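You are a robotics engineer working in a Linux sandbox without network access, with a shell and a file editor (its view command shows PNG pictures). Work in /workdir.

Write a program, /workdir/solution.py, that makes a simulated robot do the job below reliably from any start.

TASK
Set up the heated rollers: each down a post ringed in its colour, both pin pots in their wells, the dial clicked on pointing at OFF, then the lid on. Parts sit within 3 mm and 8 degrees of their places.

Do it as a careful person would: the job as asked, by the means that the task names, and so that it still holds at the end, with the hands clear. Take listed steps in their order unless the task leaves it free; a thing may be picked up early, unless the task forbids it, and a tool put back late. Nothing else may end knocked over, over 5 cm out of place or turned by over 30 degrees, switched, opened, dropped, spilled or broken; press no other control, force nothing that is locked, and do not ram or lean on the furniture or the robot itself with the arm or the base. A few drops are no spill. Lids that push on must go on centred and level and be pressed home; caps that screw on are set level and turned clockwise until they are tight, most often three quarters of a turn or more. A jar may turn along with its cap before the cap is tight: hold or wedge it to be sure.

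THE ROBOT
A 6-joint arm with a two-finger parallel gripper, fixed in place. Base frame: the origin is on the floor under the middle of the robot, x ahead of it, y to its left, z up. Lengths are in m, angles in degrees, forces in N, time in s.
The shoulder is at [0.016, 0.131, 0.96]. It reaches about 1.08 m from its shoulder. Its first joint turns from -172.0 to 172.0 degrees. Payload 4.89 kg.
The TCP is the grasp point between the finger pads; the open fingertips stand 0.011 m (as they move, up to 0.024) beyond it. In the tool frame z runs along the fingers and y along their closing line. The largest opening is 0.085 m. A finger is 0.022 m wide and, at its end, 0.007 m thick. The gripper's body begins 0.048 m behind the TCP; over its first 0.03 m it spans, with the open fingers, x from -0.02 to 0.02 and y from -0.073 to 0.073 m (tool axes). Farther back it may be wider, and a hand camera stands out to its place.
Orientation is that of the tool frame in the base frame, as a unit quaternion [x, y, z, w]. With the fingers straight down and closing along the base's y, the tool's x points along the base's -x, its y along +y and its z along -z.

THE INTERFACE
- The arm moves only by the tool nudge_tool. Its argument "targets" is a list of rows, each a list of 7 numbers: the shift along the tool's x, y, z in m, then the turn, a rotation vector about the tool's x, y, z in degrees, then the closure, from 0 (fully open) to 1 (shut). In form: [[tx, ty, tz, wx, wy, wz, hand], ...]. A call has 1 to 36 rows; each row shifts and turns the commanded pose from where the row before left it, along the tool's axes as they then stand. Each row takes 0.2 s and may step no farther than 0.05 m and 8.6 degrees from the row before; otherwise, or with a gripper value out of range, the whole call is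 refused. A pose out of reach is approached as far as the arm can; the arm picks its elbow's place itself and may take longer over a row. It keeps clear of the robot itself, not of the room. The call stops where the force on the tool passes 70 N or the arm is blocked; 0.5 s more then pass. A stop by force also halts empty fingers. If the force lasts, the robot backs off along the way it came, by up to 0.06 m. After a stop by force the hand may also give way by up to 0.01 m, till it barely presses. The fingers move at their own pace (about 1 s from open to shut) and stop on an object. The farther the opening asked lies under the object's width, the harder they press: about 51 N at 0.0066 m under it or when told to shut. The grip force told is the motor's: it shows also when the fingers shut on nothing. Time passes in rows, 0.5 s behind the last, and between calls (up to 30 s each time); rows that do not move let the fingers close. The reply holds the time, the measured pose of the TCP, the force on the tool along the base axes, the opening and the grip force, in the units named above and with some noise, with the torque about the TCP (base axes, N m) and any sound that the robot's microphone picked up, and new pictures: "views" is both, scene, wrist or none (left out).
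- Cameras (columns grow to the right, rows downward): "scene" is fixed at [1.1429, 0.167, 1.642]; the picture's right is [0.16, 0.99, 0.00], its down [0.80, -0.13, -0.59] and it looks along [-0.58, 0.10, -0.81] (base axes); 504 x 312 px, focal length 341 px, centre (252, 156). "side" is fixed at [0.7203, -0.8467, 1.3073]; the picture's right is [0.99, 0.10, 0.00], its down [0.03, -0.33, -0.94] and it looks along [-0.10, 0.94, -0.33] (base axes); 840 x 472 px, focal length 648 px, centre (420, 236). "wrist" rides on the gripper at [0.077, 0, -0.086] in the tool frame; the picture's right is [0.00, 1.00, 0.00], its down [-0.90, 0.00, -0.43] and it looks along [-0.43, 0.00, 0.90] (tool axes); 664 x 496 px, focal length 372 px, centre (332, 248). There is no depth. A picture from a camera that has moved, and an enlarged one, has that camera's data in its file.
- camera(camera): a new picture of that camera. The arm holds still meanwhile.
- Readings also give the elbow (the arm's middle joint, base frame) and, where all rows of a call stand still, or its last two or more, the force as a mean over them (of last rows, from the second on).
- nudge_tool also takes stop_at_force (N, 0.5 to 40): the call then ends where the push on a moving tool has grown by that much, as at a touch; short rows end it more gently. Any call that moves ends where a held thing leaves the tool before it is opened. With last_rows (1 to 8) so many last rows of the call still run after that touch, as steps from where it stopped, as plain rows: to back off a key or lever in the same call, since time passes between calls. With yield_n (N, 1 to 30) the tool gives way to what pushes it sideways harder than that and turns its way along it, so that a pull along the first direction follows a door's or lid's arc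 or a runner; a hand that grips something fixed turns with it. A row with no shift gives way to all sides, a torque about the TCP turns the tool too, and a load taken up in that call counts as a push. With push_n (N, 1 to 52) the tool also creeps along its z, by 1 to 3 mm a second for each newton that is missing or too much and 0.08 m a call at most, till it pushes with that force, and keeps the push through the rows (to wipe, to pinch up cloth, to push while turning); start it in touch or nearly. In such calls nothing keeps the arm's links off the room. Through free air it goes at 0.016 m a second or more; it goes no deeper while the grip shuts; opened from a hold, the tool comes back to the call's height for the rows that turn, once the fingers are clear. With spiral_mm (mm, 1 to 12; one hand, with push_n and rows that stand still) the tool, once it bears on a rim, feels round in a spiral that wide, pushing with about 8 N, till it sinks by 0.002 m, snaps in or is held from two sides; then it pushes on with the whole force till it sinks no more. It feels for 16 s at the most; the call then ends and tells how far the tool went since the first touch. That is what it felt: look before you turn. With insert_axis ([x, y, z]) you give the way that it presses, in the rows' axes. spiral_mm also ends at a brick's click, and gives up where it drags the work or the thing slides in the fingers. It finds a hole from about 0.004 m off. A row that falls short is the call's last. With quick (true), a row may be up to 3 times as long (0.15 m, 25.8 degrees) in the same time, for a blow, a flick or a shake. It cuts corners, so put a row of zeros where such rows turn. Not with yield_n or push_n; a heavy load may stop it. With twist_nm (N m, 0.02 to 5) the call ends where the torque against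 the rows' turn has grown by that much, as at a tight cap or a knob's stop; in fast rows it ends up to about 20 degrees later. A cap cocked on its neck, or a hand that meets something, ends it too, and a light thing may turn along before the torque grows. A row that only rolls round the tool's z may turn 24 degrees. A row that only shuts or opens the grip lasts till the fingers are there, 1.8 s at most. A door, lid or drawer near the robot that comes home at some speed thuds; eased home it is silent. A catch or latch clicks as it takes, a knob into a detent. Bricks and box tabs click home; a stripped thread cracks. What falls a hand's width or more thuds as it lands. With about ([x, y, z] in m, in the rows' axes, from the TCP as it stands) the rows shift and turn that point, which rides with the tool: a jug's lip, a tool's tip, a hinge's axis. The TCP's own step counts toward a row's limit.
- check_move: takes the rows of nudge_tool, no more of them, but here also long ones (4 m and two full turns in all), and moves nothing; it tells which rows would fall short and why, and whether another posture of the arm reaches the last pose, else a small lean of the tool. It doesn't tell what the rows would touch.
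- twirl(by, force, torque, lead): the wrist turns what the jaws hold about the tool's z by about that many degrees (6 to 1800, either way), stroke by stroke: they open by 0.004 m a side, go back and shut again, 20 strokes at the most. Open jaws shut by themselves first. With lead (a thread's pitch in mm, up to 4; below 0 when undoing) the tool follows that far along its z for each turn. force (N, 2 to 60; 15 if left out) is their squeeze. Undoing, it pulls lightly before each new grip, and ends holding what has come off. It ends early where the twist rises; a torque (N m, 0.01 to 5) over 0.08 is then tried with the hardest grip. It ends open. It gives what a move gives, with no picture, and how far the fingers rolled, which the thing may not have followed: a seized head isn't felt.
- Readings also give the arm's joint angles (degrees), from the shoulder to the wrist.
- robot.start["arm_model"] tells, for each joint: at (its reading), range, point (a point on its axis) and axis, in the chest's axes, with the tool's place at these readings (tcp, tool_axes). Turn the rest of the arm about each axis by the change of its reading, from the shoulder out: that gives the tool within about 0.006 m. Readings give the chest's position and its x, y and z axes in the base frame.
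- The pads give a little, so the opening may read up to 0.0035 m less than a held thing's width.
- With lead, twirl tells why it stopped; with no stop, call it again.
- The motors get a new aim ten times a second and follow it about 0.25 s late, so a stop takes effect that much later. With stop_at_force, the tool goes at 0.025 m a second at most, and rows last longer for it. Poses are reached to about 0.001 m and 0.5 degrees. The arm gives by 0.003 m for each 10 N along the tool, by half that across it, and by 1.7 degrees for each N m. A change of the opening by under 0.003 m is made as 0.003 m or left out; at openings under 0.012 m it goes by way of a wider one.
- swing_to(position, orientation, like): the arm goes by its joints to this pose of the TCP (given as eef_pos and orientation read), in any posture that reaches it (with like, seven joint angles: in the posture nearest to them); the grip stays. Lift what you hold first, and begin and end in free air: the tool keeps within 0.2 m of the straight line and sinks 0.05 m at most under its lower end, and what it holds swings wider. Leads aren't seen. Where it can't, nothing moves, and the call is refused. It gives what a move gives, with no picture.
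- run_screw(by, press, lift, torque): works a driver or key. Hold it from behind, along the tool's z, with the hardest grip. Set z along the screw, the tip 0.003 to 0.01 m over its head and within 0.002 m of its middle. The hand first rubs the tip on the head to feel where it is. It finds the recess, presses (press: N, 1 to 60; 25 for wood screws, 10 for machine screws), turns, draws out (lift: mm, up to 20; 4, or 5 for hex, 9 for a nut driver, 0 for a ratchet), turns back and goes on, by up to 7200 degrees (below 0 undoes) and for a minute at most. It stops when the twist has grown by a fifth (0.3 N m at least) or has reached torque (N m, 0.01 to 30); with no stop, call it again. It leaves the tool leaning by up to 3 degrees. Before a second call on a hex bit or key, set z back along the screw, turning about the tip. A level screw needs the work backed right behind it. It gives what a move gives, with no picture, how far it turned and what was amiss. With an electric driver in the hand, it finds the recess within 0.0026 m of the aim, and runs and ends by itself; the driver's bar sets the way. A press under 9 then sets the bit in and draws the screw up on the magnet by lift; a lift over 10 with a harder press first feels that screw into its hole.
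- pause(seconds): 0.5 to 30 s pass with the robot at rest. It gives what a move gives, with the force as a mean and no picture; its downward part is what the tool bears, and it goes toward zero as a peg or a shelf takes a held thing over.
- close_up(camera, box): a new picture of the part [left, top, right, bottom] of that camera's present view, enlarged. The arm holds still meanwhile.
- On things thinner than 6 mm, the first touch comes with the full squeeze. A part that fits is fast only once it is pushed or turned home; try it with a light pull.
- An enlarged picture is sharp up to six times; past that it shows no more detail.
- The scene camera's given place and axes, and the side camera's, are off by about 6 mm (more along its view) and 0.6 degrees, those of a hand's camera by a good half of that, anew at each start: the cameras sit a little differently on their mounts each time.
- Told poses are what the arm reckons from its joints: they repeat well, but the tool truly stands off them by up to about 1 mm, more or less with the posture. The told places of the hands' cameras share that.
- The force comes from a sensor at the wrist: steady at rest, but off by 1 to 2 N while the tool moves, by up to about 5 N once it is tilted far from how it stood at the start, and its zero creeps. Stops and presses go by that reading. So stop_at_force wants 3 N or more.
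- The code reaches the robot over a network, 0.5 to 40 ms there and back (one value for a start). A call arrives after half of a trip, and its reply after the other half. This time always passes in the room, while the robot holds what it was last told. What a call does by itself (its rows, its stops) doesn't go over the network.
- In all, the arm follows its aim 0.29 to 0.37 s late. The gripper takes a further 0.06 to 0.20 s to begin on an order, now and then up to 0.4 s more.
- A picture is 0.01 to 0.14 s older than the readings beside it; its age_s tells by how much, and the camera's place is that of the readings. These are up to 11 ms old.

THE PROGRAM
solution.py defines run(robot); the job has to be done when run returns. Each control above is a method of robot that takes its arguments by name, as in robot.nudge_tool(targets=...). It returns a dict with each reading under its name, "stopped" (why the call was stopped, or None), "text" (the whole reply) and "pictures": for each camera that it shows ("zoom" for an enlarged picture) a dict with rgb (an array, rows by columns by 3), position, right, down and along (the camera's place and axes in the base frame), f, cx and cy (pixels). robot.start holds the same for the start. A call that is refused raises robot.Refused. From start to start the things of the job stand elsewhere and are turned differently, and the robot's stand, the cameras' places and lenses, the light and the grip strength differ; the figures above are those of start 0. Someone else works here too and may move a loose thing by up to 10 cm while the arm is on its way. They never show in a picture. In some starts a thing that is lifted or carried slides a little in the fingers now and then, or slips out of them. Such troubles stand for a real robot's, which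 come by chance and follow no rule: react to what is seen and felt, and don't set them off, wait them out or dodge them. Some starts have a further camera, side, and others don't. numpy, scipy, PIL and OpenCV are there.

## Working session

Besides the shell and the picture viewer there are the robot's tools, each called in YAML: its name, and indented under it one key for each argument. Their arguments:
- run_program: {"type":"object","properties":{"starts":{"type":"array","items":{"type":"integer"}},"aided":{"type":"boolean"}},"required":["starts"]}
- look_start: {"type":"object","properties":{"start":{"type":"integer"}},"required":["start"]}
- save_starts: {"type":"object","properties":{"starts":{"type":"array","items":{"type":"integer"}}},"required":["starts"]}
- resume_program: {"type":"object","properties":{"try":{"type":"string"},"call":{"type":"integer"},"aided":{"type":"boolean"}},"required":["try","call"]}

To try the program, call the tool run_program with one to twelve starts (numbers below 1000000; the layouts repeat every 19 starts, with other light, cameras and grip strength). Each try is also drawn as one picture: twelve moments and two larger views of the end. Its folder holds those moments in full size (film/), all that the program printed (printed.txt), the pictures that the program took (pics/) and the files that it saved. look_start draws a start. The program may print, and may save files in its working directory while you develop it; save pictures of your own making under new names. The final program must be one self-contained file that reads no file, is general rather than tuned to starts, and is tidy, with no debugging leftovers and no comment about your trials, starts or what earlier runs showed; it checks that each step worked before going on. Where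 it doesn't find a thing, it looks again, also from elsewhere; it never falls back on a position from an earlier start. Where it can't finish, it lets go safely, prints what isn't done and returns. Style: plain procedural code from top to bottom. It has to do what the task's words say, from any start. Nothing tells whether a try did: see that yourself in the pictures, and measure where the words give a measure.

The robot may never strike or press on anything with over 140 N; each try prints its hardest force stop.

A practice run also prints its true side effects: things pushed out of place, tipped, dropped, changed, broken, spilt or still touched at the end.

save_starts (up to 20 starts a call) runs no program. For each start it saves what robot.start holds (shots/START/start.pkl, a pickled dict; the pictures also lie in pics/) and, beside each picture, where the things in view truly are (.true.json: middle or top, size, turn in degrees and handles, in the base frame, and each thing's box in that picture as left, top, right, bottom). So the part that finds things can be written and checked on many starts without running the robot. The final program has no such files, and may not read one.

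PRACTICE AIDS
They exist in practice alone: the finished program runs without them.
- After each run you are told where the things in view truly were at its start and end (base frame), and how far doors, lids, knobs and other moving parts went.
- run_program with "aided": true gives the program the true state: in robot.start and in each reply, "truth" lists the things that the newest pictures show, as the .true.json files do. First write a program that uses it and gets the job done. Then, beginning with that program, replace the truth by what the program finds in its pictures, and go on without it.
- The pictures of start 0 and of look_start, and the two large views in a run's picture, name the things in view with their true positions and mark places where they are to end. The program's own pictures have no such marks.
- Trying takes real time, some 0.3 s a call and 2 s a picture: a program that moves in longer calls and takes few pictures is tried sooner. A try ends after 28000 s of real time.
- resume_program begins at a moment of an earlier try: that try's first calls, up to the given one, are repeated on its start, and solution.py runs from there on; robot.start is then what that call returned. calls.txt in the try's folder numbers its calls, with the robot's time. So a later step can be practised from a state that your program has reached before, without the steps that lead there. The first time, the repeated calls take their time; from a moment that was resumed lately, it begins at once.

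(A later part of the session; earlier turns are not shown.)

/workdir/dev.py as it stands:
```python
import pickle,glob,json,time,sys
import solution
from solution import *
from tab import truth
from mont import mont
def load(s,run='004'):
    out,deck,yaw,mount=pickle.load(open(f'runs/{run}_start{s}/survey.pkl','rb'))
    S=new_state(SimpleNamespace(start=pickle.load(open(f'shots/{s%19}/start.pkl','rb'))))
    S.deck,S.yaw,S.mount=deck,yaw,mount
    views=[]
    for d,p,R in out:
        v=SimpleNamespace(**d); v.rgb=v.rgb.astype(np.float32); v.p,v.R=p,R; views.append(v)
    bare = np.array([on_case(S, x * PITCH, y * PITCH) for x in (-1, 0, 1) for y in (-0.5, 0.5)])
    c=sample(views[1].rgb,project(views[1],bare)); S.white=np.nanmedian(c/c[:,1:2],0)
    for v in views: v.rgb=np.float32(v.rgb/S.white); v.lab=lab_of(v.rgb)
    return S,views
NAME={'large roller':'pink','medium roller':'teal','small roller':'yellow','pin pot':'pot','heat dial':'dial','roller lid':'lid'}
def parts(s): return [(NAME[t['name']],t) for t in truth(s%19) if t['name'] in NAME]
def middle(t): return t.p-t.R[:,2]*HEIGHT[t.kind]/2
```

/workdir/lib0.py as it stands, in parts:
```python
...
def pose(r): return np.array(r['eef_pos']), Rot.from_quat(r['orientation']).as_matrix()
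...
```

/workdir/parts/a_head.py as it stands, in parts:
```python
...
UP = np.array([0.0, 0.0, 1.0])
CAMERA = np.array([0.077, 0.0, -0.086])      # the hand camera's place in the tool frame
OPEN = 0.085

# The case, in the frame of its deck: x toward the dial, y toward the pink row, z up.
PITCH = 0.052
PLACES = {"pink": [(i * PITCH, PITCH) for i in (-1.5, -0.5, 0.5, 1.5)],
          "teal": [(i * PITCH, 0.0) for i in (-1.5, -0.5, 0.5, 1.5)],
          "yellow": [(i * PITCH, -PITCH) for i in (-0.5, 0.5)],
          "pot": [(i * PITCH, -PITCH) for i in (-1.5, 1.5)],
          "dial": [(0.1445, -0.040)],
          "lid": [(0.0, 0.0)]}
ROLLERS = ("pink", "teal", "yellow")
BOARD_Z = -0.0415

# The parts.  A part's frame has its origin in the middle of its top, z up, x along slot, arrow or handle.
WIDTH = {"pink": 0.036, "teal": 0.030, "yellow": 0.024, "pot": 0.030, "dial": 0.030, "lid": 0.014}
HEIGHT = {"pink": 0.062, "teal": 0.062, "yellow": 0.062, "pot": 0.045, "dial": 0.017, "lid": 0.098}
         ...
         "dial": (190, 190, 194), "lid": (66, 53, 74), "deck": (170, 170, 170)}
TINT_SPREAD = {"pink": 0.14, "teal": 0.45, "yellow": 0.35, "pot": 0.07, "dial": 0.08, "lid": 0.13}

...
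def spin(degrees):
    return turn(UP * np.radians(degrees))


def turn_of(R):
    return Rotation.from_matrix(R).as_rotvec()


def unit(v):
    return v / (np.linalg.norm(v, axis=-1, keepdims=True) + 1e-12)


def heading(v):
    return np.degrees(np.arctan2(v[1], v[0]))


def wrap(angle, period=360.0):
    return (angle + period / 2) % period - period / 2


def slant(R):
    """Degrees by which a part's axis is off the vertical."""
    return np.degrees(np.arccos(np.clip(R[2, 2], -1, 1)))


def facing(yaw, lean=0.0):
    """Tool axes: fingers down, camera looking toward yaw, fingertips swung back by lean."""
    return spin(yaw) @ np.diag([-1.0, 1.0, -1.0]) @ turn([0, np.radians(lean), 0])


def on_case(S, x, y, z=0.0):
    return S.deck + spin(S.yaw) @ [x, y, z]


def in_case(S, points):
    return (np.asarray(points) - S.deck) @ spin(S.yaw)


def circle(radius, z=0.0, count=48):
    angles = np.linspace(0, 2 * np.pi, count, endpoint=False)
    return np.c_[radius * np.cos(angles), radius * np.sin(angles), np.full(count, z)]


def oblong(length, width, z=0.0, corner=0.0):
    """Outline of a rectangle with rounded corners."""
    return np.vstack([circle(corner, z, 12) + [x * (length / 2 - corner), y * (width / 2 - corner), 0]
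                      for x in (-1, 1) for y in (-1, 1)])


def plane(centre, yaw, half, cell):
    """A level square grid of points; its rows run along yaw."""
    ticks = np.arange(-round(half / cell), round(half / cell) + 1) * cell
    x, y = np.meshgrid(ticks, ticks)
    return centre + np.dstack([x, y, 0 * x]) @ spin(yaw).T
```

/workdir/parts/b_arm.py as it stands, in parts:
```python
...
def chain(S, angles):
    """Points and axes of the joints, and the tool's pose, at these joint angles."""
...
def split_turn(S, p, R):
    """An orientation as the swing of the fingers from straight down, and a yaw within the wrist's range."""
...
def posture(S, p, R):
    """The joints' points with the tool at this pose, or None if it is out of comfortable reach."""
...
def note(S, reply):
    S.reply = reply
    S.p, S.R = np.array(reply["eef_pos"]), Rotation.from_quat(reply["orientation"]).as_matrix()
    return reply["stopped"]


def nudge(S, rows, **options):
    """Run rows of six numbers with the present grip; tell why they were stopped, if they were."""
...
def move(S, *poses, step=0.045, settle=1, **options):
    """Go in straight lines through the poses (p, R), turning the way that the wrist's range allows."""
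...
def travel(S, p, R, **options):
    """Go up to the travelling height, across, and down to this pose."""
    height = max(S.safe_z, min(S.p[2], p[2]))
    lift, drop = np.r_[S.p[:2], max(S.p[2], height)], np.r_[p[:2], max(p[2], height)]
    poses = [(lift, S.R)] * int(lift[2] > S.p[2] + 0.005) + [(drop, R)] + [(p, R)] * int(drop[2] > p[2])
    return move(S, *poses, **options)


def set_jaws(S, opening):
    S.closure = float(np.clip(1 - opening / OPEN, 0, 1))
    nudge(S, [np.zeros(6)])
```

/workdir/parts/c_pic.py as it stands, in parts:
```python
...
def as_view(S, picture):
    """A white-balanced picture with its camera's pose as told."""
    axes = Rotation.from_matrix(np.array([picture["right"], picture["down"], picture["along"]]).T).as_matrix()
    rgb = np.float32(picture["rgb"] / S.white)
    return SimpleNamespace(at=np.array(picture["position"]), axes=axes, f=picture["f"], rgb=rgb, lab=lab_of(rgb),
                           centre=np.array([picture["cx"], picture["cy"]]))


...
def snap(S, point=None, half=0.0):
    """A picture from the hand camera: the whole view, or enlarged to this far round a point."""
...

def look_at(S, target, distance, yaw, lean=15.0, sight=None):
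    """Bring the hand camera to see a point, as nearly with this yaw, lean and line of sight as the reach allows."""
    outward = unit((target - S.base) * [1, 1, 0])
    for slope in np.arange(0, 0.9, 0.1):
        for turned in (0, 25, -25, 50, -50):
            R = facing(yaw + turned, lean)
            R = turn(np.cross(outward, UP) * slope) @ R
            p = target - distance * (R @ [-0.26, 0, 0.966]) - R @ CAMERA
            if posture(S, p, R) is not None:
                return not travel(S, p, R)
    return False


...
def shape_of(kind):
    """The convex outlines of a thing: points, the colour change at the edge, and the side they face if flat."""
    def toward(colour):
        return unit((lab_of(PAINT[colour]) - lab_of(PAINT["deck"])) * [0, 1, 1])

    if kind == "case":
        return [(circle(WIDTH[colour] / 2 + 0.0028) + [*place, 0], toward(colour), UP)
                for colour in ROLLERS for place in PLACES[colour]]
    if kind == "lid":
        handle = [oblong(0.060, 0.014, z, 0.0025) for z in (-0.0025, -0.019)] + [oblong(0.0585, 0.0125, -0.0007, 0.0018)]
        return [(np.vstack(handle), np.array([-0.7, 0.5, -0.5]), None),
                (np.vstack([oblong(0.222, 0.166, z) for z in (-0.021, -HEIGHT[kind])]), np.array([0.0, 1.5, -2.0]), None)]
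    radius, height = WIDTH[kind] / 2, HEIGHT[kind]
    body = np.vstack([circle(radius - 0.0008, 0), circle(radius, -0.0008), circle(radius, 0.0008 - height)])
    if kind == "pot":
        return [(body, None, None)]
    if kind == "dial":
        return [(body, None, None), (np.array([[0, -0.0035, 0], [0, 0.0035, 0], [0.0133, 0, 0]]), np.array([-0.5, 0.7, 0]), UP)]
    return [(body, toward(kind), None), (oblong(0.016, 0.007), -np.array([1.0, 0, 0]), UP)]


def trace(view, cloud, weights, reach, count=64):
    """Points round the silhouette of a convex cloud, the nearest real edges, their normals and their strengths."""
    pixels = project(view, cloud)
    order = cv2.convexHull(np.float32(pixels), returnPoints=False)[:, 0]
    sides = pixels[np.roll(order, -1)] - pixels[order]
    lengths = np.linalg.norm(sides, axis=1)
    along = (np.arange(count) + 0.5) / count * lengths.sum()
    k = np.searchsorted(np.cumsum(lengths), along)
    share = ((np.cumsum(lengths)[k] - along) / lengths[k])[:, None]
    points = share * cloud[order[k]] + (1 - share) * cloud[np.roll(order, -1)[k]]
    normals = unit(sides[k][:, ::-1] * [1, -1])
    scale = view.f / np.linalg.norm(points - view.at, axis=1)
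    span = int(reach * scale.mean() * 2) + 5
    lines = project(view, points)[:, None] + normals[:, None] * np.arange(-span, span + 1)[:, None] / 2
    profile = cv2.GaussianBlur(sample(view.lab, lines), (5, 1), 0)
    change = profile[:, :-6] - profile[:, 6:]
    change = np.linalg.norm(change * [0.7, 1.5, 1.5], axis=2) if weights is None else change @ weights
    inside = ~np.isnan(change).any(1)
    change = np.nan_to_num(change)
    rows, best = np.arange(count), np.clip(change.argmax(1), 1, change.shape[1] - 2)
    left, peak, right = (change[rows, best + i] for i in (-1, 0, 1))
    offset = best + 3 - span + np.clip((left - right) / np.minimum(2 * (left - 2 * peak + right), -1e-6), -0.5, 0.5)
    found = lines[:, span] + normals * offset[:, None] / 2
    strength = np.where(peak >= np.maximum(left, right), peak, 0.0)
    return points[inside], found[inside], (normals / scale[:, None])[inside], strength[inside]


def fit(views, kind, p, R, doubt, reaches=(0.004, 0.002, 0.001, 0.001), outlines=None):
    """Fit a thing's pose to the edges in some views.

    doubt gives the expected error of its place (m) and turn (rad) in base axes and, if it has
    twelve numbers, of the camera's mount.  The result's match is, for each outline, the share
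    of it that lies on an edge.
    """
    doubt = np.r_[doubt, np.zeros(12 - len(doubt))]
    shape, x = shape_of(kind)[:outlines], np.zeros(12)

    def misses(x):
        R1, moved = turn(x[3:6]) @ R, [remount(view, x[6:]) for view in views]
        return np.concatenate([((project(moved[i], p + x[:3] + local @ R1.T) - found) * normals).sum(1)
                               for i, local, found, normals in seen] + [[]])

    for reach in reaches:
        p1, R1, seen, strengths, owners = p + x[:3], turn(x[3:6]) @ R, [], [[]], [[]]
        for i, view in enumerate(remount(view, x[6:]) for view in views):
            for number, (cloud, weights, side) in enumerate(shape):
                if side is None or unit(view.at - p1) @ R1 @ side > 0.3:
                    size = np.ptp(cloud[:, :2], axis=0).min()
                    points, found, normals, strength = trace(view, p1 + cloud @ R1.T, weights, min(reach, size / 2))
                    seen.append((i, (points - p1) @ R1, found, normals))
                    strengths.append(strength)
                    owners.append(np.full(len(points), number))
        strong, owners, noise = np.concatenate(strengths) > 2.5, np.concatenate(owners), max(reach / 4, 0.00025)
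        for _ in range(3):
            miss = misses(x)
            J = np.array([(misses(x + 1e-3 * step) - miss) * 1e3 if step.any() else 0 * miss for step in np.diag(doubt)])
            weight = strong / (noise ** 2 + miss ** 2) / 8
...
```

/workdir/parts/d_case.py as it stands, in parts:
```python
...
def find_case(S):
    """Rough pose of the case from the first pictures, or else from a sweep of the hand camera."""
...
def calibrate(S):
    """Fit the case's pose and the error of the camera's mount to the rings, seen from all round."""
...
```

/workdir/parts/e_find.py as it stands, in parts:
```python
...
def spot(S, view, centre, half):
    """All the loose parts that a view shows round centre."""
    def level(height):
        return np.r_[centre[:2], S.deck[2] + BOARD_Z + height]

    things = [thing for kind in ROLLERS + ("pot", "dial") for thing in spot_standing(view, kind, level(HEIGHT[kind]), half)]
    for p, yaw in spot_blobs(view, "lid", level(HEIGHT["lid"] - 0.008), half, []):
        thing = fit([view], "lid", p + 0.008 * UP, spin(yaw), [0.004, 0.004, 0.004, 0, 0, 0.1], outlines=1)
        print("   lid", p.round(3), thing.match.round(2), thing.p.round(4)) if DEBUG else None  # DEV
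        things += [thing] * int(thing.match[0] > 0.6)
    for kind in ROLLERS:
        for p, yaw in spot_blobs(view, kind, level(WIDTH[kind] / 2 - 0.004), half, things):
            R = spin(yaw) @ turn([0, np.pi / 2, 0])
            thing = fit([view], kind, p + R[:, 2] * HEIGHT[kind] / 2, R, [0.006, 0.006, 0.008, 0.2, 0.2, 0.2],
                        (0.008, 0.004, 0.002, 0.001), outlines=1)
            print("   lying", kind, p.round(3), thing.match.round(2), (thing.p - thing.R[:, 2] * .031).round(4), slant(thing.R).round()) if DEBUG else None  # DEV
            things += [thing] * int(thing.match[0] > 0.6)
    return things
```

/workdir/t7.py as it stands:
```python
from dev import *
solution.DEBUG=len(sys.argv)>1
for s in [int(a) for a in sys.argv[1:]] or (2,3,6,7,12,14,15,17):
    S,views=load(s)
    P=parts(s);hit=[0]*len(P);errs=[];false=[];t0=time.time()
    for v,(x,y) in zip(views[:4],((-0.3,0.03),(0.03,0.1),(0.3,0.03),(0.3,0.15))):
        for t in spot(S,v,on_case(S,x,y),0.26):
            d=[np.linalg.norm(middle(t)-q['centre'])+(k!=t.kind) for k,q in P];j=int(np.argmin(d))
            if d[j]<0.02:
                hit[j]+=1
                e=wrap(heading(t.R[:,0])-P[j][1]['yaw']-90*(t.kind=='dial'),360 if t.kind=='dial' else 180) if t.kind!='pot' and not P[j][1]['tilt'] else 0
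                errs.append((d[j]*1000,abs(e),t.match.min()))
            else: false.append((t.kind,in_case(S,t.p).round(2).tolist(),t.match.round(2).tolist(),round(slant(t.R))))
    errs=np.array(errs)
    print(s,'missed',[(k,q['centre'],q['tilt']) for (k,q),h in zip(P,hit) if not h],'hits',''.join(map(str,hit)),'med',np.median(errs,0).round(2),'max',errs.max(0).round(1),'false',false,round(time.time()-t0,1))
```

```bash
cd /workdir
python3 - <<'E'
import re
s=open('parts/c_pic.py').read()
s=s.replace('''        return [(circle(WIDTH[colour] / 2 + 0.0028) + [*place, 0], toward(colour), UP)
                for colour in ROLLERS for place in PLACES[colour]]''','''        return [(np.vstack([oblong(0.2125, 0.1572, z) for z in (0, PANEL_Z)]), np.array([0.5, -0.5, 0.5]), None)] + [
            (circle(WIDTH[colour] / 2 + 0.0028) + [*place, 0], toward(colour), UP)
            for colour in ROLLERS for place in PLACES[colour]]''')
s=s.replace('''        handle = [oblong(0.060, 0.014, z, 0.0025) for z in (-0.0025, -0.019)] + [oblong(0.0585, 0.0125, -0.0007, 0.0018)]
        return [(np.vstack(handle), np.array([-0.7, 0.5, -0.5]), None),
                (np.vstack([oblong(0.222, 0.166, z) for z in (-0.021, -HEIGHT[kind])]), np.array([0.0, 1.5, -2.0]), None)]''','''        handle = [oblong(0.060 - cut, 0.014 - cut, z, 0.002) for cut, z in ((0.003, 0), (0, -0.002), (0, -0.018), (0.003, -0.02))]
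        return [(np.vstack(handle), np.array([-0.4, 0.7, -0.7]), None),
                (np.vstack([oblong(0.222, 0.166, z) for z in (-0.02, -HEIGHT[kind])]), np.array([0.0, 1.5, -2.0]), None)]''')
s=s.replace("def trace(view, cloud, weights, reach, count=64):","def trace(view, cloud, weights, reach, count):")
s=s.replace("weights, min(reach, size / 2))","weights, min(reach, size / 2), 64 if size < 0.1 else 200)")
s=s.replace("def fit(views, kind, p, R, doubt, reaches=(0.004, 0.002, 0.001, 0.001), outlines=None):","def fit(views, kind, p, R, doubt, reaches=(0.004, 0.002, 0.001, 0.001), outlines=None):")
s=s.replace("shape, x = shape_of(kind)[:outlines], np.zeros(12)","shape, x = [part for n, part in enumerate(shape_of(kind)) if outlines is None or n in outlines], np.zeros(12)")
s=s.replace("def look_at(S, target, distance, yaw, lean=15.0, sight=None):","def look_at(S, target, distance, yaw, lean=15.0):")
open('parts/c_pic.py','w').write(s)
s=open('parts/e_find.py').read()
s=s.replace("outlines=1","outlines=[0]").replace("[0.004, 0.004, 0.004, 0, 0, 0.1], outlines","[0.006, 0.006, 0.004, 0, 0, 0.1], (0.007, 0.004, 0.002, 0.001), outlines")
s=s.replace("things += [thing] * int(thing.match[0] > 0.6)\n    for kind","things += [thing] * int(thing.match[0] > 0.5)\n    for kind")
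open('parts/e_find.py','w').write(s)
s=open('parts/a_head.py').read()
s=s.replace("BOARD_Z = -0.0415\n","PANEL_Z = -0.008\nBOARD_Z = -0.0415\n")
s=s.replace('''TINT_SPREAD =''','''GRIP_DEPTH = {"pink": 0.026, "teal": 0.026, "yellow": 0.026, "pot": 0.022, "dial": 0.013, "lid": 0.016}
SEAT_Z = {"pink": 0.0, "teal": 0.0, "yellow": 0.0, "pot": 0.0, "dial": PANEL_Z + 0.001, "lid": PANEL_Z}
ENTRY_Z = {"pink": 0.048, "teal": 0.048, "yellow": 0.048, "pot": 0.011, "dial": 0.003, "lid": 0.0}
TINT_SPREAD =''')
s=s.replace("OPEN = 0.085\n","OPEN = 0.085\nTIP = 0.0235                                 # how far the nearly shut fingertips stand beyond the TCP\n")
open('parts/a_head.py','w').write(s)
E
cat > parts/f_plan.py <<'E'
# ---------------------------------------------------------------- room for the hand

def middle(thing):
    return thing.p - thing.R[:, 2] * HEIGHT[thing.kind] / 2


def seated(S, kind, place, yaw=0.0):
    """A part as it sits in its place."""
    return SimpleNamespace(kind=kind, p=on_case(S, *place, SEAT_Z[kind] + HEIGHT[kind]), R=spin(S.yaw + yaw))


def obstacles(S, besides):
    """Points on the tops of the case and of all known things; each stands for a column under it."""
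    panel = plane(np.array([0.03, 0, 0.0]), 0, 0.15, 0.01).reshape(-1, 3)
    posts = [oblong(0.015, 0.006, ENTRY_Z[kind])[::12] + [*place, 0] for kind in ROLLERS for place in PLACES[kind]]
    points = [S.deck + np.vstack([panel[abs(panel[:, 1]) < 0.091]] + posts) @ spin(S.yaw).T]
    for thing in S.things + [seated(S, *place) for place in S.filled]:
        if thing is not besides:
            cloud = np.vstack([circle(WIDTH[thing.kind] / 2, -z, 16) for z in np.linspace(0, HEIGHT[thing.kind], 4)])
            if thing.kind == "lid":
                cloud = plane(-0.02 * UP, 0, 0.111, 0.00925).reshape(-1, 3)
                cloud = np.vstack([cloud[abs(cloud[:, 1]) < 0.084], shape_of("lid")[0][0]])
            points.append(thing.p + cloud @ thing.R.T)
    return np.vstack(points)


def clearance(S, p, R, opening, columns):
    """The least gap between the robot, with its tool at this pose, and the columns or the board."""
    joints = posture(S, p, R)
    if joints is None:
        return -1.0
    half = opening / 2
    fingers = [(0.006, half + 0.004, 0.017, 0.005), (0.006, half + 0.005, 0.006, 0.006), (0.005, half + 0.008, -0.008, 0.008),
               (0, half + 0.013, -0.026, 0.014), (0, half + 0.02, -0.045, 0.018), (0, 0.05, -0.068, 0.022)]
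    balls = np.array([(x * i, y * j, z, r) for x, y, z, r in fingers for i in (-1, 1) for j in (-1, 1)]
                     + [(0, 0, -z, 0.042) for z in (0.09, 0.13, 0.17, 0.21)]
                     + [(0.077, y, -0.1, 0.026) for y in (-0.012, 0.012)])
    balls[:, :3] = p + balls[:, :3] @ R.T
    arm = [joints[4] + t * (joints[3] - joints[4]) for t in (0, 0.25, 0.5)] + [(joints[4] + joints[5]) / 2, joints[5], p - 0.242 * R[:, 2]]
    balls = np.vstack([balls, np.c_[arm, np.full(len(arm), 0.062)]])
    offset = balls[:, None, :3] - columns
    offset[..., 2] = np.maximum(offset[..., 2], 0)
    gaps = np.linalg.norm(offset, axis=2).min(1) - balls[:, 3]
    above = (balls[:, 2] - balls[:, 3] - S.deck[2] - BOARD_Z)[balls[:, 3] > 0.01]
    return min(gaps.min(), above.min())


def grip_pose(thing, yaw):
    """The tool's pose for taking an upright part from above, turned by yaw from the part's own direction."""
    R = thing.R @ facing(yaw)
    return thing.p + (GRIP_DEPTH[thing.kind] - TIP) * R[:, 2], R


def plan_pick(S, thing, place):
    """The best turn of the hand on a part, and the part's turn in its place; None if there is no room or reach."""
    kind, columns, best = thing.kind, obstacles(S, thing), (-np.inf, None)
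    grips = (0, 180) if kind == "lid" else range(0, 360, 15)
    turns = {"pot": range(0, 360, 15), "dial": (90,)}.get(kind, (0, 180))

    def merit(pose, opening):
        gap = clearance(S, *pose, opening, columns)
        _, yaw, azimuth = split_turn(S, *pose)
        return min(gap, 0.008) - 1e-5 * abs(yaw - azimuth) - (gap < 0.0005)

    there = {yaw: merit(grip_pose(seated(S, kind, place), yaw), WIDTH[kind] + 0.008) for yaw in range(0, 360, 15)}
    for grip in grips:
        here = merit(grip_pose(thing, grip), WIDTH[kind] + 0.014)
        for yaw in turns:
            best = max(best, (here + there[(grip + yaw) % 360], (grip, yaw)))
    return best[1] if best[0] > -0.5 else None


def plan_standing_up(S, thing):
    """A slanted grip on a lying or far part, and the tool's pose that stands it on a clear spot of the board."""
    kind, columns, height = thing.kind, obstacles(S, thing), HEIGHT[thing.kind]
    lying = slant(thing.R) > 25
    grips = []
    for end in (1, -1) if lying and kind in ROLLERS else (1,):
        axis, centre = end * thing.R[:, 2], middle(thing) + end * thing.R[:, 2] * 0.008
        sides = [unit(UP - axis[2] * axis)] if lying else unit(np.cross(np.cross(axis, circle(1, 0, 12)), axis))
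        for side in sides:
            for angle in range(15, 66, 5):
                z = -np.cos(np.radians(angle)) * axis - np.sin(np.radians(angle)) * side
                for y in (np.cross(axis, side), np.cross(side, axis)):
                    R = np.column_stack([np.cross(y, z), y, z])
                    p = centre + z * ((0.005 if lying else 0.012) - TIP)
                    lean = np.degrees(np.arccos(-z[2]))
                    gap = clearance(S, p, R, WIDTH[kind] + 0.014, columns) if lean < 56 else -1.0
                    bulk = in_case(S, [p - 0.1 * z, p + R @ CAMERA])
                    astray = np.clip(abs(bulk[:, 1]) - abs(in_case(S, centre)[1]), 0, None).sum()
                    if gap > 0.001:
                        merit = min(gap, 0.012) - 0.2 * astray - 1e-4 * abs(lean - 30)
                        grips.append((merit, p, R, np.column_stack([side, np.cross(axis, side), axis]), centre))
    spots = [spot for spot in S.spots if np.linalg.norm((columns - spot)[:, :2], axis=1).min() > 0.035]
    best = (-np.inf, None)
    for merit, p, R, frame, centre in sorted(grips, key=lambda grip: -grip[0])[:8]:
        for spot in sorted(spots, key=lambda spot: abs(in_case(S, spot)[1]))[:5]:
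            for yaw in range(0, 360, 30):
                carry = spin(yaw) @ frame.T
                p1, R1 = spot + UP * (height / 2 + 0.008) + carry @ (p - centre), carry @ R
                gap = clearance(S, p1, R1, WIDTH[kind] + 0.02, columns)
                astray = np.clip(in_case(S, [p1 - 0.24 * R1[:, 2], p1 + R1 @ CAMERA])[:, 1] - 0.05, 0, None).sum()
                total = merit + min(gap, 0.02) - 0.2 * astray - 0.02 * abs(in_case(S, spot)[1])
                if gap > 0.003 and total > best[0] and posture(S, p1 + 0.15 * UP, R1) is not None:
                    best = (total, (p, R, p1, R1))
    return best[1]


E
cat > parts/g_do.py <<'E'
# ---------------------------------------------------------------- keeping track of the loose parts

def remember(S, seen):
    """Put things just seen into the list of loose parts, in place of what was known of those spots."""
    for thing in seen:
        if not any(np.linalg.norm((middle(thing) - seated(S, kind, place).p)[:2]) < 0.05 for kind in ROLLERS + ("dial",) for place in PLACES[kind]):
            S.things = [old for old in S.things if np.linalg.norm(middle(old) - middle(thing)) > 0.02
                        and not old.kind == thing.kind == "lid"] + [thing]


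def search(S, kinds, counts):
    """Look round the case, ever farther out and from other sides, till so many parts of these kinds are known."""
    stations = [(0.30, 0.02, 90), (-0.28, 0.02, 90), (0.36, 0.14, 90), (-0.42, 0.06, 90), (0.0, 0.16, 90), (-0.25, 0.2, 90),
                (0.5, 0.0, 45), (0.2, 0.0, 180), (-0.2, 0.0, 0), (0.2, 0.25, 135), (-0.55, 0.0, 135), (0.0, -0.1, 45)]
    for x, y, yaw in stations:
        if all(sum(thing.kind == kind for thing in S.things) >= counts[kind] for kind in kinds):
            return
        centre = on_case(S, x, y, BOARD_Z)
        if look_at(S, centre, 0.36, S.yaw + yaw):
            remember(S, spot(S, snap(S), centre, 0.28))
            print("  search", x, y, [t.kind for t in S.things])  # DEV


def inspect(S, thing):
    """Look at a known part from above and measure it afresh; None if it is not there."""
    kind, centre = thing.kind, middle(thing)
    S.things = [old for old in S.things if old is not thing]
    distance = 0.32 if kind == "lid" else 0.24
    if not look_at(S, centre, distance, S.yaw + 90):
        return None
    remember(S, spot(S, snap(S), centre, 0.15))
    near = [new for new in S.things if new.kind == kind and np.linalg.norm(middle(new) - centre) < 0.03]
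    if not near:
        return None
    thing = near[0]
    views = [snap(S, middle(thing), 0.15 if kind == "lid" else 0.055)]
    if slant(thing.R) > 25:
        for side in (-70, 70):
            if look_at(S, middle(thing), 0.26, S.yaw + 90 + side, -10):
                views.append(snap(S, middle(thing), 0.065))
        new = fit(views, kind, thing.p, thing.R, [0.01, 0.01, 0.015, 0.4, 0.4, 0.4], (0.012, 0.008, 0.005, 0.003, 0.002, 0.001), [0])
    else:
        new = fit(views, kind, thing.p, thing.R, [0.003, 0.003, 0.005, 0, 0, 0.1 * (kind != "pot")])
    print("  inspect", kind, new.match.round(2), middle(new).round(4), slant(new.R).round(1), heading(new.R[:, 0]).round(1))  # DEV
    thing.p, thing.R, thing.views = new.p, new.R, views
    if new.match[0] < 0.55:
        S.things = [old for old in S.things if old is not thing]
        return None
    return thing


def check_case(S):
    """Measure the case in the present view; if it is not where it was, find it again."""
    bare = [1 + n for n, place in enumerate((kind, place) for kind in ROLLERS for place in PLACES[kind]) if place not in S.filled]
    case = fit([snap(S)], "case", S.deck, spin(S.yaw), [0.002, 0.002, 0, 0, 0, 0.01], (0.003, 0.002, 0.001), [0] + bare)
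    print("  case", case.match.round(1), ((case.p - S.deck) * 1000).round(1), round(wrap(heading(case.R[:, 0]) - S.yaw), 2))  # DEV


# ---------------------------------------------------------------- handling

def holding(S, kind):
    return abs(S.reply["width"] - WIDTH[kind]) < 0.006 and S.reply["grip_force"] > 5


def close_on(S, kind):
    set_jaws(S, WIDTH[kind] - 0.007)
    nudge(S, [np.zeros(6)] * 2)
    print("  grip", S.reply["width"], S.reply["grip_force"], S.reply["force"])  # DEV
    return holding(S, kind)


def let_go(S, kind):
    """Open just enough to clear the part and draw back along the fingers."""
    set_jaws(S, WIDTH[kind] + 0.008)
    nudge(S, [np.zeros(6)])
    move(S, (S.p - 0.045 * S.R[:, 2], S.R), step=0.015, settle=0)


def in_hand(S, kind, held, doubt, reaches=(0.004, 0.002, 0.001, 0.001)):
    """Measure the held part, starting from this pose in the tool frame; the result is in the tool frame too."""
    p, R = S.p + S.R @ held.p, S.R @ held.R
    view = snap(S) if kind == "lid" else snap(S, p - R[:, 2] * HEIGHT[kind] / 2, 0.04)
    seen = fit([view], kind, p, R, doubt, reaches)
    seen.p, seen.R = (seen.p - S.p) @ S.R, S.R.T @ seen.R
    print("  hand", seen.match.round(2), (seen.p * 1000).round(1), np.degrees(turn_of(seen.R @ held.R.T)).round(1), S.reply["width"])  # DEV
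    return seen


def pick(S, thing, grip):
    """Take an upright part from above.  Gives its pose in the tool frame, or None."""
    kind, spins = thing.kind, 0.1 * (thing.kind != "pot")
    p, R = grip_pose(thing, grip)
    set_jaws(S, WIDTH[kind] + 0.014)
    travel(S, p + (GRIP_DEPTH[kind] + 0.025) * UP, R)
    view = snap(S) if kind == "lid" else snap(S, middle(thing), 0.045)
    new = fit([view] + thing.views, kind, thing.p, thing.R, [0.003, 0.003, 0.006, 0, 0, spins])
    still = fit([view], kind, new.p, new.R, [0.0005, 0.0005, 0, 0, 0, 0], (0.001,))
    print("  above", new.match.round(2), still.match.round(2), middle(new).round(4), heading(new.R[:, 0]).round(1))  # DEV
    if still.match[0] < 0.45:
        return None
    thing.p, thing.R = new.p, new.R
    p, R = grip_pose(thing, grip)
    move(S, (p + (GRIP_DEPTH[kind] + 0.006) * UP, R), step=0.015, settle=0)
    if move(S, (p, R), step=0.005, stop_at_force=6) or not close_on(S, kind):
        print("  pick failed", S.reply["text"])  # DEV
        let_go(S, kind)
        return None
    S.things = [old for old in S.things if old is not thing]
    if kind != "lid":
        S.spots.append(thing.p - HEIGHT[kind] * UP)
    held = SimpleNamespace(p=(thing.p - S.p) @ S.R, R=S.R.T @ thing.R)
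    return in_hand(S, kind, held, [0.002, 0.002, 0, 0.005, 0.005, spins])


def carrying(goal, held, lift):
    """The tool's pose that holds the part this far above the goal's pose."""
    R = goal.R @ held.R.T
    return goal.p + lift * UP - R @ held.p, R


def put(S, kind, held, place, yaw):
    """Carry the held part to its place and lower it by touch.  Tells whether it went home."""
    goal = seated(S, kind, place, yaw)
    over = (0.14 if kind == "lid" else 0.09) - SEAT_Z[kind]
    move(S, (S.p + 0.02 * UP, S.R), step=0.01, settle=0)
    p, R = carrying(goal, held, over)
    stopped = move(S, (np.r_[S.p[:2], p[2]], S.R), (p, R), step=0.03)
    if stopped or not holding(S, kind):
        print("  LOST", S.reply["text"])  # DEV
        return False
    check_case(S)
    seen = in_hand(S, kind, held, [0.002, 0.002, 0.002, 0.05, 0.05, 0.1 * (kind != "pot")])
    entry = ENTRY_Z[kind] - SEAT_Z[kind]
    if kind == "lid":
        move(S, carrying(goal, held, entry + 0.07), step=0.01, settle=0)
        move(S, carrying(goal, held, entry + 0.008), step=0.005, stop_at_force=6)
    else:
        move(S, carrying(goal, held, entry + 0.008), step=0.015)
    move(S, carrying(goal, held, entry + 0.005))
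    print("  aim", ((S.p + S.R @ (held.p - held.R[:, 2] * HEIGHT[kind]) - goal.p) * 1000).round(1)[:2])  # DEV
    move(S, carrying(goal, held, -0.004), step=0.003, stop_at_force=8)
    gap = (S.p + S.R @ held.p - goal.p)[2]
    print("  down", round(gap * 1000, 1), S.reply["stopped"], S.reply["force"], S.reply.get("sound"))  # DEV
    if kind in ("dial", "lid"):
        for force in (15, 30, 48):
            nudge(S, [np.zeros(6)] * 12, push_n=force)
            print("  push", round((S.p + S.R @ held.p - goal.p)[2] * 1000, 1), S.reply["force"], {k: v for k, v in S.reply.items() if k not in S.robot.start or k == "stopped"})  # DEV
        move(S, (S.p + 0.012 * UP, S.R), step=0.003)  # DEV
        print("  back", round((S.p + S.R @ held.p - goal.p)[2] * 1000, 1), S.reply["force"])  # DEV
    let_go(S, kind)
    view = snap(S) if kind == "lid" else snap(S, goal.p, 0.04)
    sits = fit([view], kind, goal.p, goal.R, [0.001, 0.001, 0.004, 0, 0, 0.1 * (kind != "pot")])
    print("  sits", sits.match.round(2), ((sits.p - goal.p) * 1000).round(1), np.degrees(turn_of(sits.R @ goal.R.T)).round(1))  # DEV
    return True


def stand_up(S, thing):
    """Take a lying or far part with a slanted grip and stand it on a clear spot within easy reach."""
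    kind, plan = thing.kind, plan_standing_up(S, thing)
    if plan is None:
        print("  no plan")  # DEV
        return False
    p, R, p1, R1 = plan
    print("  stand up", R[:, 2].round(2), R[:, 0].round(2), in_case(S, p1).round(3), R1[:, 2].round(2), R1[:, 0].round(2))  # DEV
    set_jaws(S, WIDTH[kind] + 0.014)
    travel(S, p - 0.055 * R[:, 2], R)
    still = fit([snap(S, middle(thing), 0.055)], kind, thing.p, thing.R, [0.001] * 3 + [0.02] * 3, (0.002, 0.001), [0])
    print("  still", still.match.round(2))  # DEV
    if still.match[0] < 0.4:
        return False
    print("  approach", move(S, (p, R), step=0.004, stop_at_force=6), (S.p - p).round(4))  # DEV
    if np.linalg.norm(S.p - p) > 0.004 or not close_on(S, kind):
        let_go(S, kind)
        return False
    S.things = [old for old in S.things if old is not thing]
    move(S, (S.p + 0.03 * UP, S.R), step=0.01, settle=0)
    travel(S, p1 + 0.02 * UP, R1, step=0.03)
    if not holding(S, kind):
        print("  LOST", S.reply["text"])  # DEV
        return False
    move(S, (p1 - 0.006 * UP, R1), step=0.002, stop_at_force=5)
    print("  stood", (S.p - p1).round(4), S.reply["stopped"], S.reply["force"])  # DEV
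    top = p1 + R1 @ R.T @ (middle(thing) - p) + UP * HEIGHT[kind] / 2
    let_go(S, kind)
    S.things.append(SimpleNamespace(kind=kind, p=top, R=np.eye(3)))
    return True


def set_up(S, kinds):
    """Bring all parts of these kinds into their places.  Tells whether that worked."""
    for _ in range(8 + 2 * sum(len(PLACES[kind]) for kind in kinds)):
        free = {kind: [place for place in PLACES[kind] if (kind, place) not in S.filled] for kind in kinds}
        if not any(free.values()):
            return True
        if not any(free.get(thing.kind) for thing in S.things):
            search(S, kinds, {kind: len(free[kind]) for kind in kinds})
        wanted = [thing for thing in S.things if free.get(thing.kind)]
        if not wanted:
            continue
        thing = min(wanted, key=lambda thing: (slant(thing.R) > 25, posture(S, *grip_pose(thing, 45 - heading(thing.R[:, 0]))) is None,
                                               np.linalg.norm(thing.p - S.base)))
        print(thing.kind, middle(thing).round(3), round(S.reply["time"]))  # DEV
        thing = inspect(S, thing)
        if thing is None:
            continue
        kind, place = thing.kind, free[thing.kind][0]
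        plan = plan_pick(S, thing, place) if slant(thing.R) < 25 else None
        if plan is None:
            stand_up(S, thing)
            continue
        held = pick(S, thing, plan[0])
        if held is not None and put(S, kind, held, place, plan[1]):
            S.filled.append((kind, place))
    return False


E
cat > parts/z_state.py <<'E'
DEBUG = False  # DEV
def new_state(robot):
    S = SimpleNamespace(robot=robot, closure=0.0, mount=np.zeros(6), white=np.ones(3), things=[], filled=[], spots=[])
    note(S, robot.start)
    S.base = chain(S, robot.start["joint angles"])[0][0]
    S.lens = S.R.T @ as_view(S, robot.start["pictures"]["wrist"]).axes
    S.safe_z = S.p[2]
    return S


def run(robot):
    S = new_state(robot)
    if not (find_case(S) and calibrate(S)):
        return
    search(S, PLACES, {kind: len(places) for kind, places in PLACES.items()})
    for kinds in (ROLLERS, ("pot",), ("dial",), ("lid",)):
        if not set_up(S, kinds):
            print("not done", kinds)
            break
    move(S, (S.p + 0.1 * UP, S.R))
E
cat > build.sh <<'E'
cat parts/a_head.py parts/b_arm.py parts/c_pic.py parts/d_case.py parts/e_find.py parts/f_plan.py parts/g_do.py parts/z_state.py > solution.py
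if [ "$1" = final ]; then grep -v '# DEV$' solution.py > /tmp/s.py; mv /tmp/s.py solution.py; fi
python3 -c "import ast;ast.parse(open('solution.py').read())"
E
sed -i 's/^def middle.*//' dev.py; bash build.sh; cat > t10.py <<'E'
from dev import *
for s in (2,3,6,7,12,14,15,17):
    S,views=load(s); S.safe_z=S.deck[2]+.16
    for v,(x,y) in zip(views[:4],((-0.3,0.03),(0.03,0.1),(0.3,0.03),(0.3,0.15))): remember(S,spot(S,v,on_case(S,x,y),0.26))
    t0=time.time();o=[]
    for t in sorted([t for t in S.things if t.kind in ROLLERS and slant(t.R)<25],key=lambda t:np.linalg.norm(t.p-S.base)):
        place=[p for p in PLACES[t.kind] if (t.kind,p) not in S.filled][0]
        pl=plan_pick(S,t,place); o.append(pl)
        if pl: S.filled.append((t.kind,place)); S.things=[q for q in S.things if q is not t]; S.spots.append(t.p-.062*UP)
    print(s,o,round(time.time()-t0,1))
    for t in [t for t in S.things if t.kind in ROLLERS]:
        if slant(t.R)>25:
            n=fit(views[4:7],t.kind,t.p,t.R,[.01,.01,.015,.4,.4,.4],(.012,.008,.005,.003,.002,.001,.001),[0]); t.p,t.R=n.p,n.R
        t0=time.time();pl=plan_standing_up(S,t)
        M=spin(S.yaw)
        print('   ',t.kind,round(slant(t.R)),pl and ((pl[1][:,2]@M).round(2),(pl[1][:,0]@M).round(2),in_case(S,pl[2]).round(2),(pl[3][:,2]@M).round(2),(pl[3][:,0]@M).round(2)),round(time.time()-t0,1))
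E
python3 t10.py
```

```text
2 [(75, 0), (90, 0), (45, 0), (135, 0), (75, 0), (135, 0), (45, 0), (315, 180), (75, 0)] 1.2
    pink 89 (array([ 0.04,  0.51, -0.86]), array([-0.07, -0.86, -0.51]), array([ 0.3 , -0.02,  0.01]), array([ 0.23,  0.84, -0.5 ]), array([0.13, 0.48, 0.87])) 1.4
3 [(30, 0), (90, 0), (90, 0), (45, 0), (45, 0), (30, 0), (135, 0), (315, 180), (45, 0)] 0.9
    teal 82 (array([-0.05,  0.54, -0.84]), array([ 0.08, -0.84, -0.54]), array([ 0.31, -0.02,  0.  ]), array([-0.24,  0.87, -0.42]), array([-0.11,  0.41,  0.91])) 1.6
6 [(60, 0), (75, 0), (75, 0), (315, 180), (45, 0), (45, 0), (45, 0), (315, 180), (285, 180)] 1.1
    pink 91 (array([-0.02,  0.48, -0.88]), array([ 0.03, -0.88, -0.48]), array([ 0.24, -0.01,  0.01]), array([-0.84,  0.22, -0.5 ]), array([-0.48,  0.13,  0.87])) 1.6
7 [(75, 0), (75, 0), (75, 0), (45, 0), (45, 0), (330, 180), (45, 0), (30, 0), (315, 180)] 1.2
    pink 98 (array([-0.  ,  0.52, -0.85]), array([ 0.01, -0.85, -0.52]), array([-0.23, -0.01,  0.01]), array([-0.54,  0.54, -0.64]), array([-0.45,  0.45,  0.77])) 1.6
12 [(75, 0), (75, 0), (75, 0), (45, 0), (45, 0), (45, 0), (75, 0), None, None] 1.1
    pink 0 (array([ 0.48,  0.13, -0.87]), array([-0.84, -0.22, -0.5 ]), array([0.31, 0.  , 0.01]), array([ 0.48, -0.13, -0.87]), array([-0.84,  0.23, -0.5 ])) 2.4
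    teal 0 (array([ 0.48,  0.13, -0.87]), array([-0.84, -0.22, -0.5 ]), array([0.31, 0.  , 0.01]), array([ 0.48, -0.13, -0.87]), array([-0.84,  0.23, -0.5 ])) 2.6
    teal 91 (array([-0.01,  0.41, -0.91]), array([ 0.01, -0.91, -0.41]), array([ 0.43, -0.04,  0.  ]), array([-0.64,  0.64, -0.42]), array([-0.3 ,  0.3 ,  0.91])) 1.9
14 [(285, 180), (120, 0), (75, 0), (315, 180), (45, 0), (45, 0), (315, 180), (75, 0), (45, 0)] 1.0
    pink 90 (array([ 0.03,  0.5 , -0.87]), array([-0.05, -0.86, -0.5 ]), array([ 0.25, -0.01,  0.  ]), array([-0.61,  0.61, -0.5 ]), array([-0.35,  0.35,  0.87])) 1.9
15 [(75, 0), (60, 0), (45, 0), (45, 0), (270, 180), (315, 180), (315, 180), (330, 180), (315, 180)] 1.1
    teal 68 (array([-0.01, -0.32, -0.95]), array([-0.04, -0.95,  0.32]), array([ 0.31, -0.02,  0.01]), array([-0.2 ,  0.74, -0.64]), array([ 0.17, -0.62, -0.77])) 1.1
17 [(30, 0), (60, 0), (45, 0), (45, 0), (315, 180), (315, 180), (255, 180), (225, 180), (45, 0)] 1.0
    teal 61 (array([-0.  , -0.2 , -0.98]), array([-0.  , -0.98,  0.2 ]), array([ 0.32, -0.03,  0.01]), array([ 0.2 ,  0.74, -0.64]), array([-0.17, -0.62, -0.77])) 1.2
```

run_program:
  starts: [0]

```text
start 0: the program ran to its end; ended at 191 s after 160 calls; force stops 0; side effects: none; picture: runs/005_start0/film.png
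truly, at the start (base frame, m): large roller middle [0.762, 0.228, 0.799], turned 72.0 degrees; large roller middle [0.802, 0.145, 0.799], turned -85.0 degrees; large roller middle [0.902, 0.165, 0.799], turned -168.0 degrees; large roller middle [0.477, 0.482, 0.799], turned -68.0 degrees; medium roller middle [0.523, 0.556, 0.799], turned 58.0 degrees; medium roller middle [0.432, 0.565, 0.799], turned -111.0 degrees; medium roller middle [0.849, 0.354, 0.776], turned 133.0 degrees; medium roller middle [0.852, 0.194, 0.799], turned 40.0 degrees; small roller middle [0.348, 0.46, 0.799], turned -90.0 degrees; small roller middle [0.874, 0.062, 0.799], turned 105.0 degrees; pin pot middle [0.415, 0.432, 0.79], turned -45.0 degrees; pin pot middle [0.805, 0.065, 0.79], turned -137.0 degrees; roller lid middle [0.314, 0.628, 0.817], turned 45.0 degrees; heat dial middle [0.72, 0.076, 0.776], turned 6.0 degrees; roller case middle [0.61, 0.341, 0.811], turned -45.0 degrees; craft board middle [0.576, 0.364, 0.764], turned -45.0 degrees
truly, at the end (base frame, m): large roller middle [0.762, 0.228, 0.799], turned 72.0 degrees; large roller middle [0.802, 0.145, 0.799], turned -85.0 degrees; large roller middle [0.902, 0.165, 0.799], turned -168.0 degrees; large roller middle [0.57, 0.454, 0.84], turned -45.0 degrees; medium roller middle [0.523, 0.556, 0.799], turned 58.0 degrees; medium roller middle [0.534, 0.418, 0.84], turned -45.0 degrees; medium roller middle [0.849, 0.354, 0.776], turned 133.0 degrees; medium roller middle [0.852, 0.194, 0.799], turned 40.0 degrees; small roller middle [0.534, 0.344, 0.84], turned -45.0 degrees; small roller middle [0.874, 0.062, 0.799], turned 105.0 degrees; pin pot middle [0.415, 0.432, 0.79], turned -45.0 degrees; pin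 pot middle [0.805, 0.065, 0.79], turned -137.0 degrees; roller lid middle [0.314, 0.628, 0.817], turned 45.0 degrees; heat dial middle [0.72, 0.076, 0.776], turned 6.0 degrees; palette lid middle [0.571, 0.627, 0.773], turned to -0.0 degrees (shut 0.0, open 115.0); eyeshadow palette middle [0.571, 0.628, 0.764], turned -34.0 degrees
truly, parts that move: face brush head turns from 0 (shut) to 360 (open) degrees: 0 at the start, 0 to 0 on the way, 0 at the end; palette lid turns from 0 (shut) to 115 (open) degrees: -0 at the start, -0 to -0 on the way, -0 at the end
row's line, as far along as the tool got [-0.7, 0.4, 0.2] None
  sits [0.8 1. ] [ 1.  -0.  -0.7] [ 0.   0.  -0.1]
teal [0.523 0.557 0.798] 125
  inspect teal [1. 1.] [0.5228 0.557  0.8001] 0.0 57.8
  no plan
teal [0.523 0.557 0.8  ] 127
  inspect teal [1. 1.] [0.5227 0.5569 0.8001] 0.0 57.9
  no plan
teal [0.523 0.557 0.8  ] 130
  inspect teal [1. 1.] [0.5229 0.5571 0.8002] 0.0 57.9
  no plan
teal [0.523 0.557 0.8  ] 132
  inspect teal [1. 1.] [0.5231 0.5571 0.8002] 0.0 57.8
  no plan
teal [0.523 0.557 0.8  ] 135
  inspect teal [1. 1.] [0.5229 0.5571 0.8003] 0.0 57.9
  no plan
teal [0.523 0.557 0.8  ] 137
  inspect teal [1. 1.] [0.5228 0.5571 0.8002] 0.0 57.9
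  no plan
teal [0.523 0.557 0.8  ] 140
  inspect teal [1. 1.] [0.5227 0.5573 0.8004] 0.0 57.9
  no plan
teal [0.523 0.557 0.8  ] 142
  inspect teal [1. 1.] [0.5227 0.557  0.8001] 0.0 57.9
  no plan
teal [0.523 0.557 0.8  ] 145
  inspect teal [1. 1.] [0.5228 0.5573 0.8001] 0.0 57.9
  no plan
teal [0.523 0.557 0.8  ] 148
  inspect teal [1. 1.] [0.5228 0.5571 0.8002] 0.0 57.9
  no plan
teal [0.523 0.557 0.8  ] 150
  inspect teal [1. 1.] [0.5227 0.557  0.8001] 0.0 57.9
  no plan
teal [0.523 0.557 0.8  ] 153
  inspect teal [1. 1.] [0.523  0.5572 0.8003] 0.0 57.8
  no plan
teal [0.523 0.557 0.8  ] 155
  inspect teal [1. 1.] [0.5227 0.557  0.8004] 0.0 57.9
  no plan
teal [0.523 0.557 0.8  ] 158
  inspect teal [1. 1.] [0.5229 0.5569 0.8002] 0.0 57.9
  no plan
teal [0.523 0.557 0.8  ] 160
  inspect teal [1. 1.] [0.5227 0.5571 0.8003] 0.0 57.9
  no plan
teal [0.523 0.557 0.8  ] 163
  inspect teal [1. 1.] [0.5229 0.557  0.8001] 0.0 57.9
  no plan
teal [0.523 0.557 0.8  ] 166
  inspect teal [1. 1.] [0.5228 0.5569 0.7998] 0.0 57.8
  no plan
teal [0.523 0.557 0.8  ] 168
  inspect teal [1. 1.] [0.5229 0.5568 0.8002] 0.0 57.9
  no plan
teal [0.523 0.557 0.8  ] 170
  inspect teal [1. 1.] [0.523  0.5571 0.8004] 0.0 57.9
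  no plan
teal [0.523 0.557 0.8  ] 173
  inspect teal [1. 1.] [0.5227 0.5571 0.8002] 0.0 57.8
  no plan
teal [0.523 0.557 0.8  ] 176
  inspect teal [1. 1.] [0.523  0.557  0.8003] 0.0 57.9
  no plan
teal [0.523 0.557 0.8  ] 178
  inspect teal [1. 1.] [0.523  0.5571 0.8002] 0.0 57.8
  no plan
teal [0.523 0.557 0.8  ] 181
  inspect teal [1. 1.] [0.5227 0.5569 0.8   ] 0.0 57.9
  no plan
teal [0.523 0.557 0.8  ] 183
  inspect teal [1. 1.] [0.5228 0.557  0.8004] 0.0 57.9
  no plan
teal [0.523 0.557 0.8  ] 186
  inspect teal [1. 1.] [0.523  0.5571 0.8003] 0.0 57.9
  no plan
not done ('pink', 'teal', 'yellow')
```

```bash
cd /workdir; head -42 runs/005_start0/printed.txt | cut -c1-220
```

```text
calib 6 [0.82 0.92 0.91 0.91 0.92 0.92 0.92 0.91 0.91 0.9  0.89] [ 1.03 -1.98 -4.57] [-0.15  0.12 -0.45] [0.589  0.3631 0.81  ] -44.74
  search 0.3 0.02 ['pink', 'pink', 'pink', 'teal', 'yellow', 'pot', 'dial', 'teal']
  search -0.28 0.02 ['pink', 'pink', 'pink', 'teal', 'yellow', 'pot', 'dial', 'teal', 'pink', 'teal', 'teal', 'yellow', 'pot', 'lid']
yellow [0.349 0.459 0.798] 38
  inspect yellow [1. 1.] [0.348  0.4601 0.8001] 0.0 -90.0
  above [0.94 0.96] [0.86 0.92] [0.3481 0.4601 0.7993] -90.0
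  grip 0.0239 39.7 [-0.3, 0.6, 0.3]
  hand [0.61 0.97] [-0.1  0.7 -2.8] [ 0.1 -0.  -0.4] 0.0239
  case [0.4 0.  0.  0.7 0.9 0.7 0.4 0.9 0.8 0.8 0.8] [-0.   0.2  0. ] -0.03
  hand [0.64 1.  ] [-0.6  0.2 -2.2] [ 0.3 -0.   0.1] 0.0239
  aim [-0.2 -0.2]
  down -0.7 stopped in row 20: the force on the tool changed by as much as was asked; the commanded pose now lies on the row's line, as far along as the tool got [-0.2, 0.5, 0.1] None
  sits [0.77 1.  ] [ 0.4  0.2 -0.9] [0.  0.  0.2]
pink [0.478 0.483 0.8  ] 68
  inspect pink [1. 1.] [0.4771 0.4826 0.8003] 0.0 -67.2
  above [0.94 1.  ] [1.   0.98] [0.477  0.4828 0.7992] -67.2
  grip 0.036 39.8 [-0.1, -0.1, 0.0]
  hand [0.81 1.  ] [ 0.2  0.7 -2.6] [ 0.   0.  -0.1] 0.036
  case [0.7 0.9 0.9 0.9 0.9 1.  0.9 0.9 0.9 0.8] [0.4 0.  0. ] -0.03
  hand [0.8 1. ] [-0.3  0.2 -2.4] [ 0.   0.1 -0.1] 0.036
  aim [ 0.9 -0.1]
  down -0.7 None [-0.9, -0.9, 6.5] None
  sits [0.75 1.  ] [ 0.1  0.2 -0.9] [0.  0.  0.1]
teal [0.432 0.566 0.798] 96
  inspect teal [1. 1.] [0.4321 0.5656 0.8003] 0.0 69.3
  above [0.97 1.  ] [0.98 1.  ] [0.4322 0.5657 0.7997] 69.2
  grip 0.0301 39.6 [-0.1, 0.2, -0.1]
  hand [0.67 1.  ] [ 0.2  0.8 -2.7] [ 0.1 -0.1  0.1] 0.0301
  case [0.6 0.9 0.9 0.9 0.9 0.8 0.8 0.9 0.9] [-0.   0.3  0. ] -0.03
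  hand [0.72 1.  ] [-0.4  0.2 -2.1] [ 0.1  0.  -0.1] 0.0301
  aim [ 0.5 -0.2]
  down -0.5 stopped in row 21: the force on the tool changed by as much as was asked; the commanded pose now lies on the row's line, as far along as the tool got [-0.7, 0.4, 0.2] None
  sits [0.8 1. ] [ 1.  -0.  -0.7] [ 0.   0.  -0.1]
teal [0.523 0.557 0.798] 125
  inspect teal [1. 1.] [0.5228 0.557  0.8001] 0.0 57.8
  no plan
teal [0.523 0.557 0.8  ] 127
  inspect teal [1. 1.] [0.5227 0.5569 0.8001] 0.0 57.9
  no plan
teal [0.523 0.557 0.8  ] 130
  inspect teal [1. 1.] [0.5229 0.5571 0.8002] 0.0 57.9
  no plan
```

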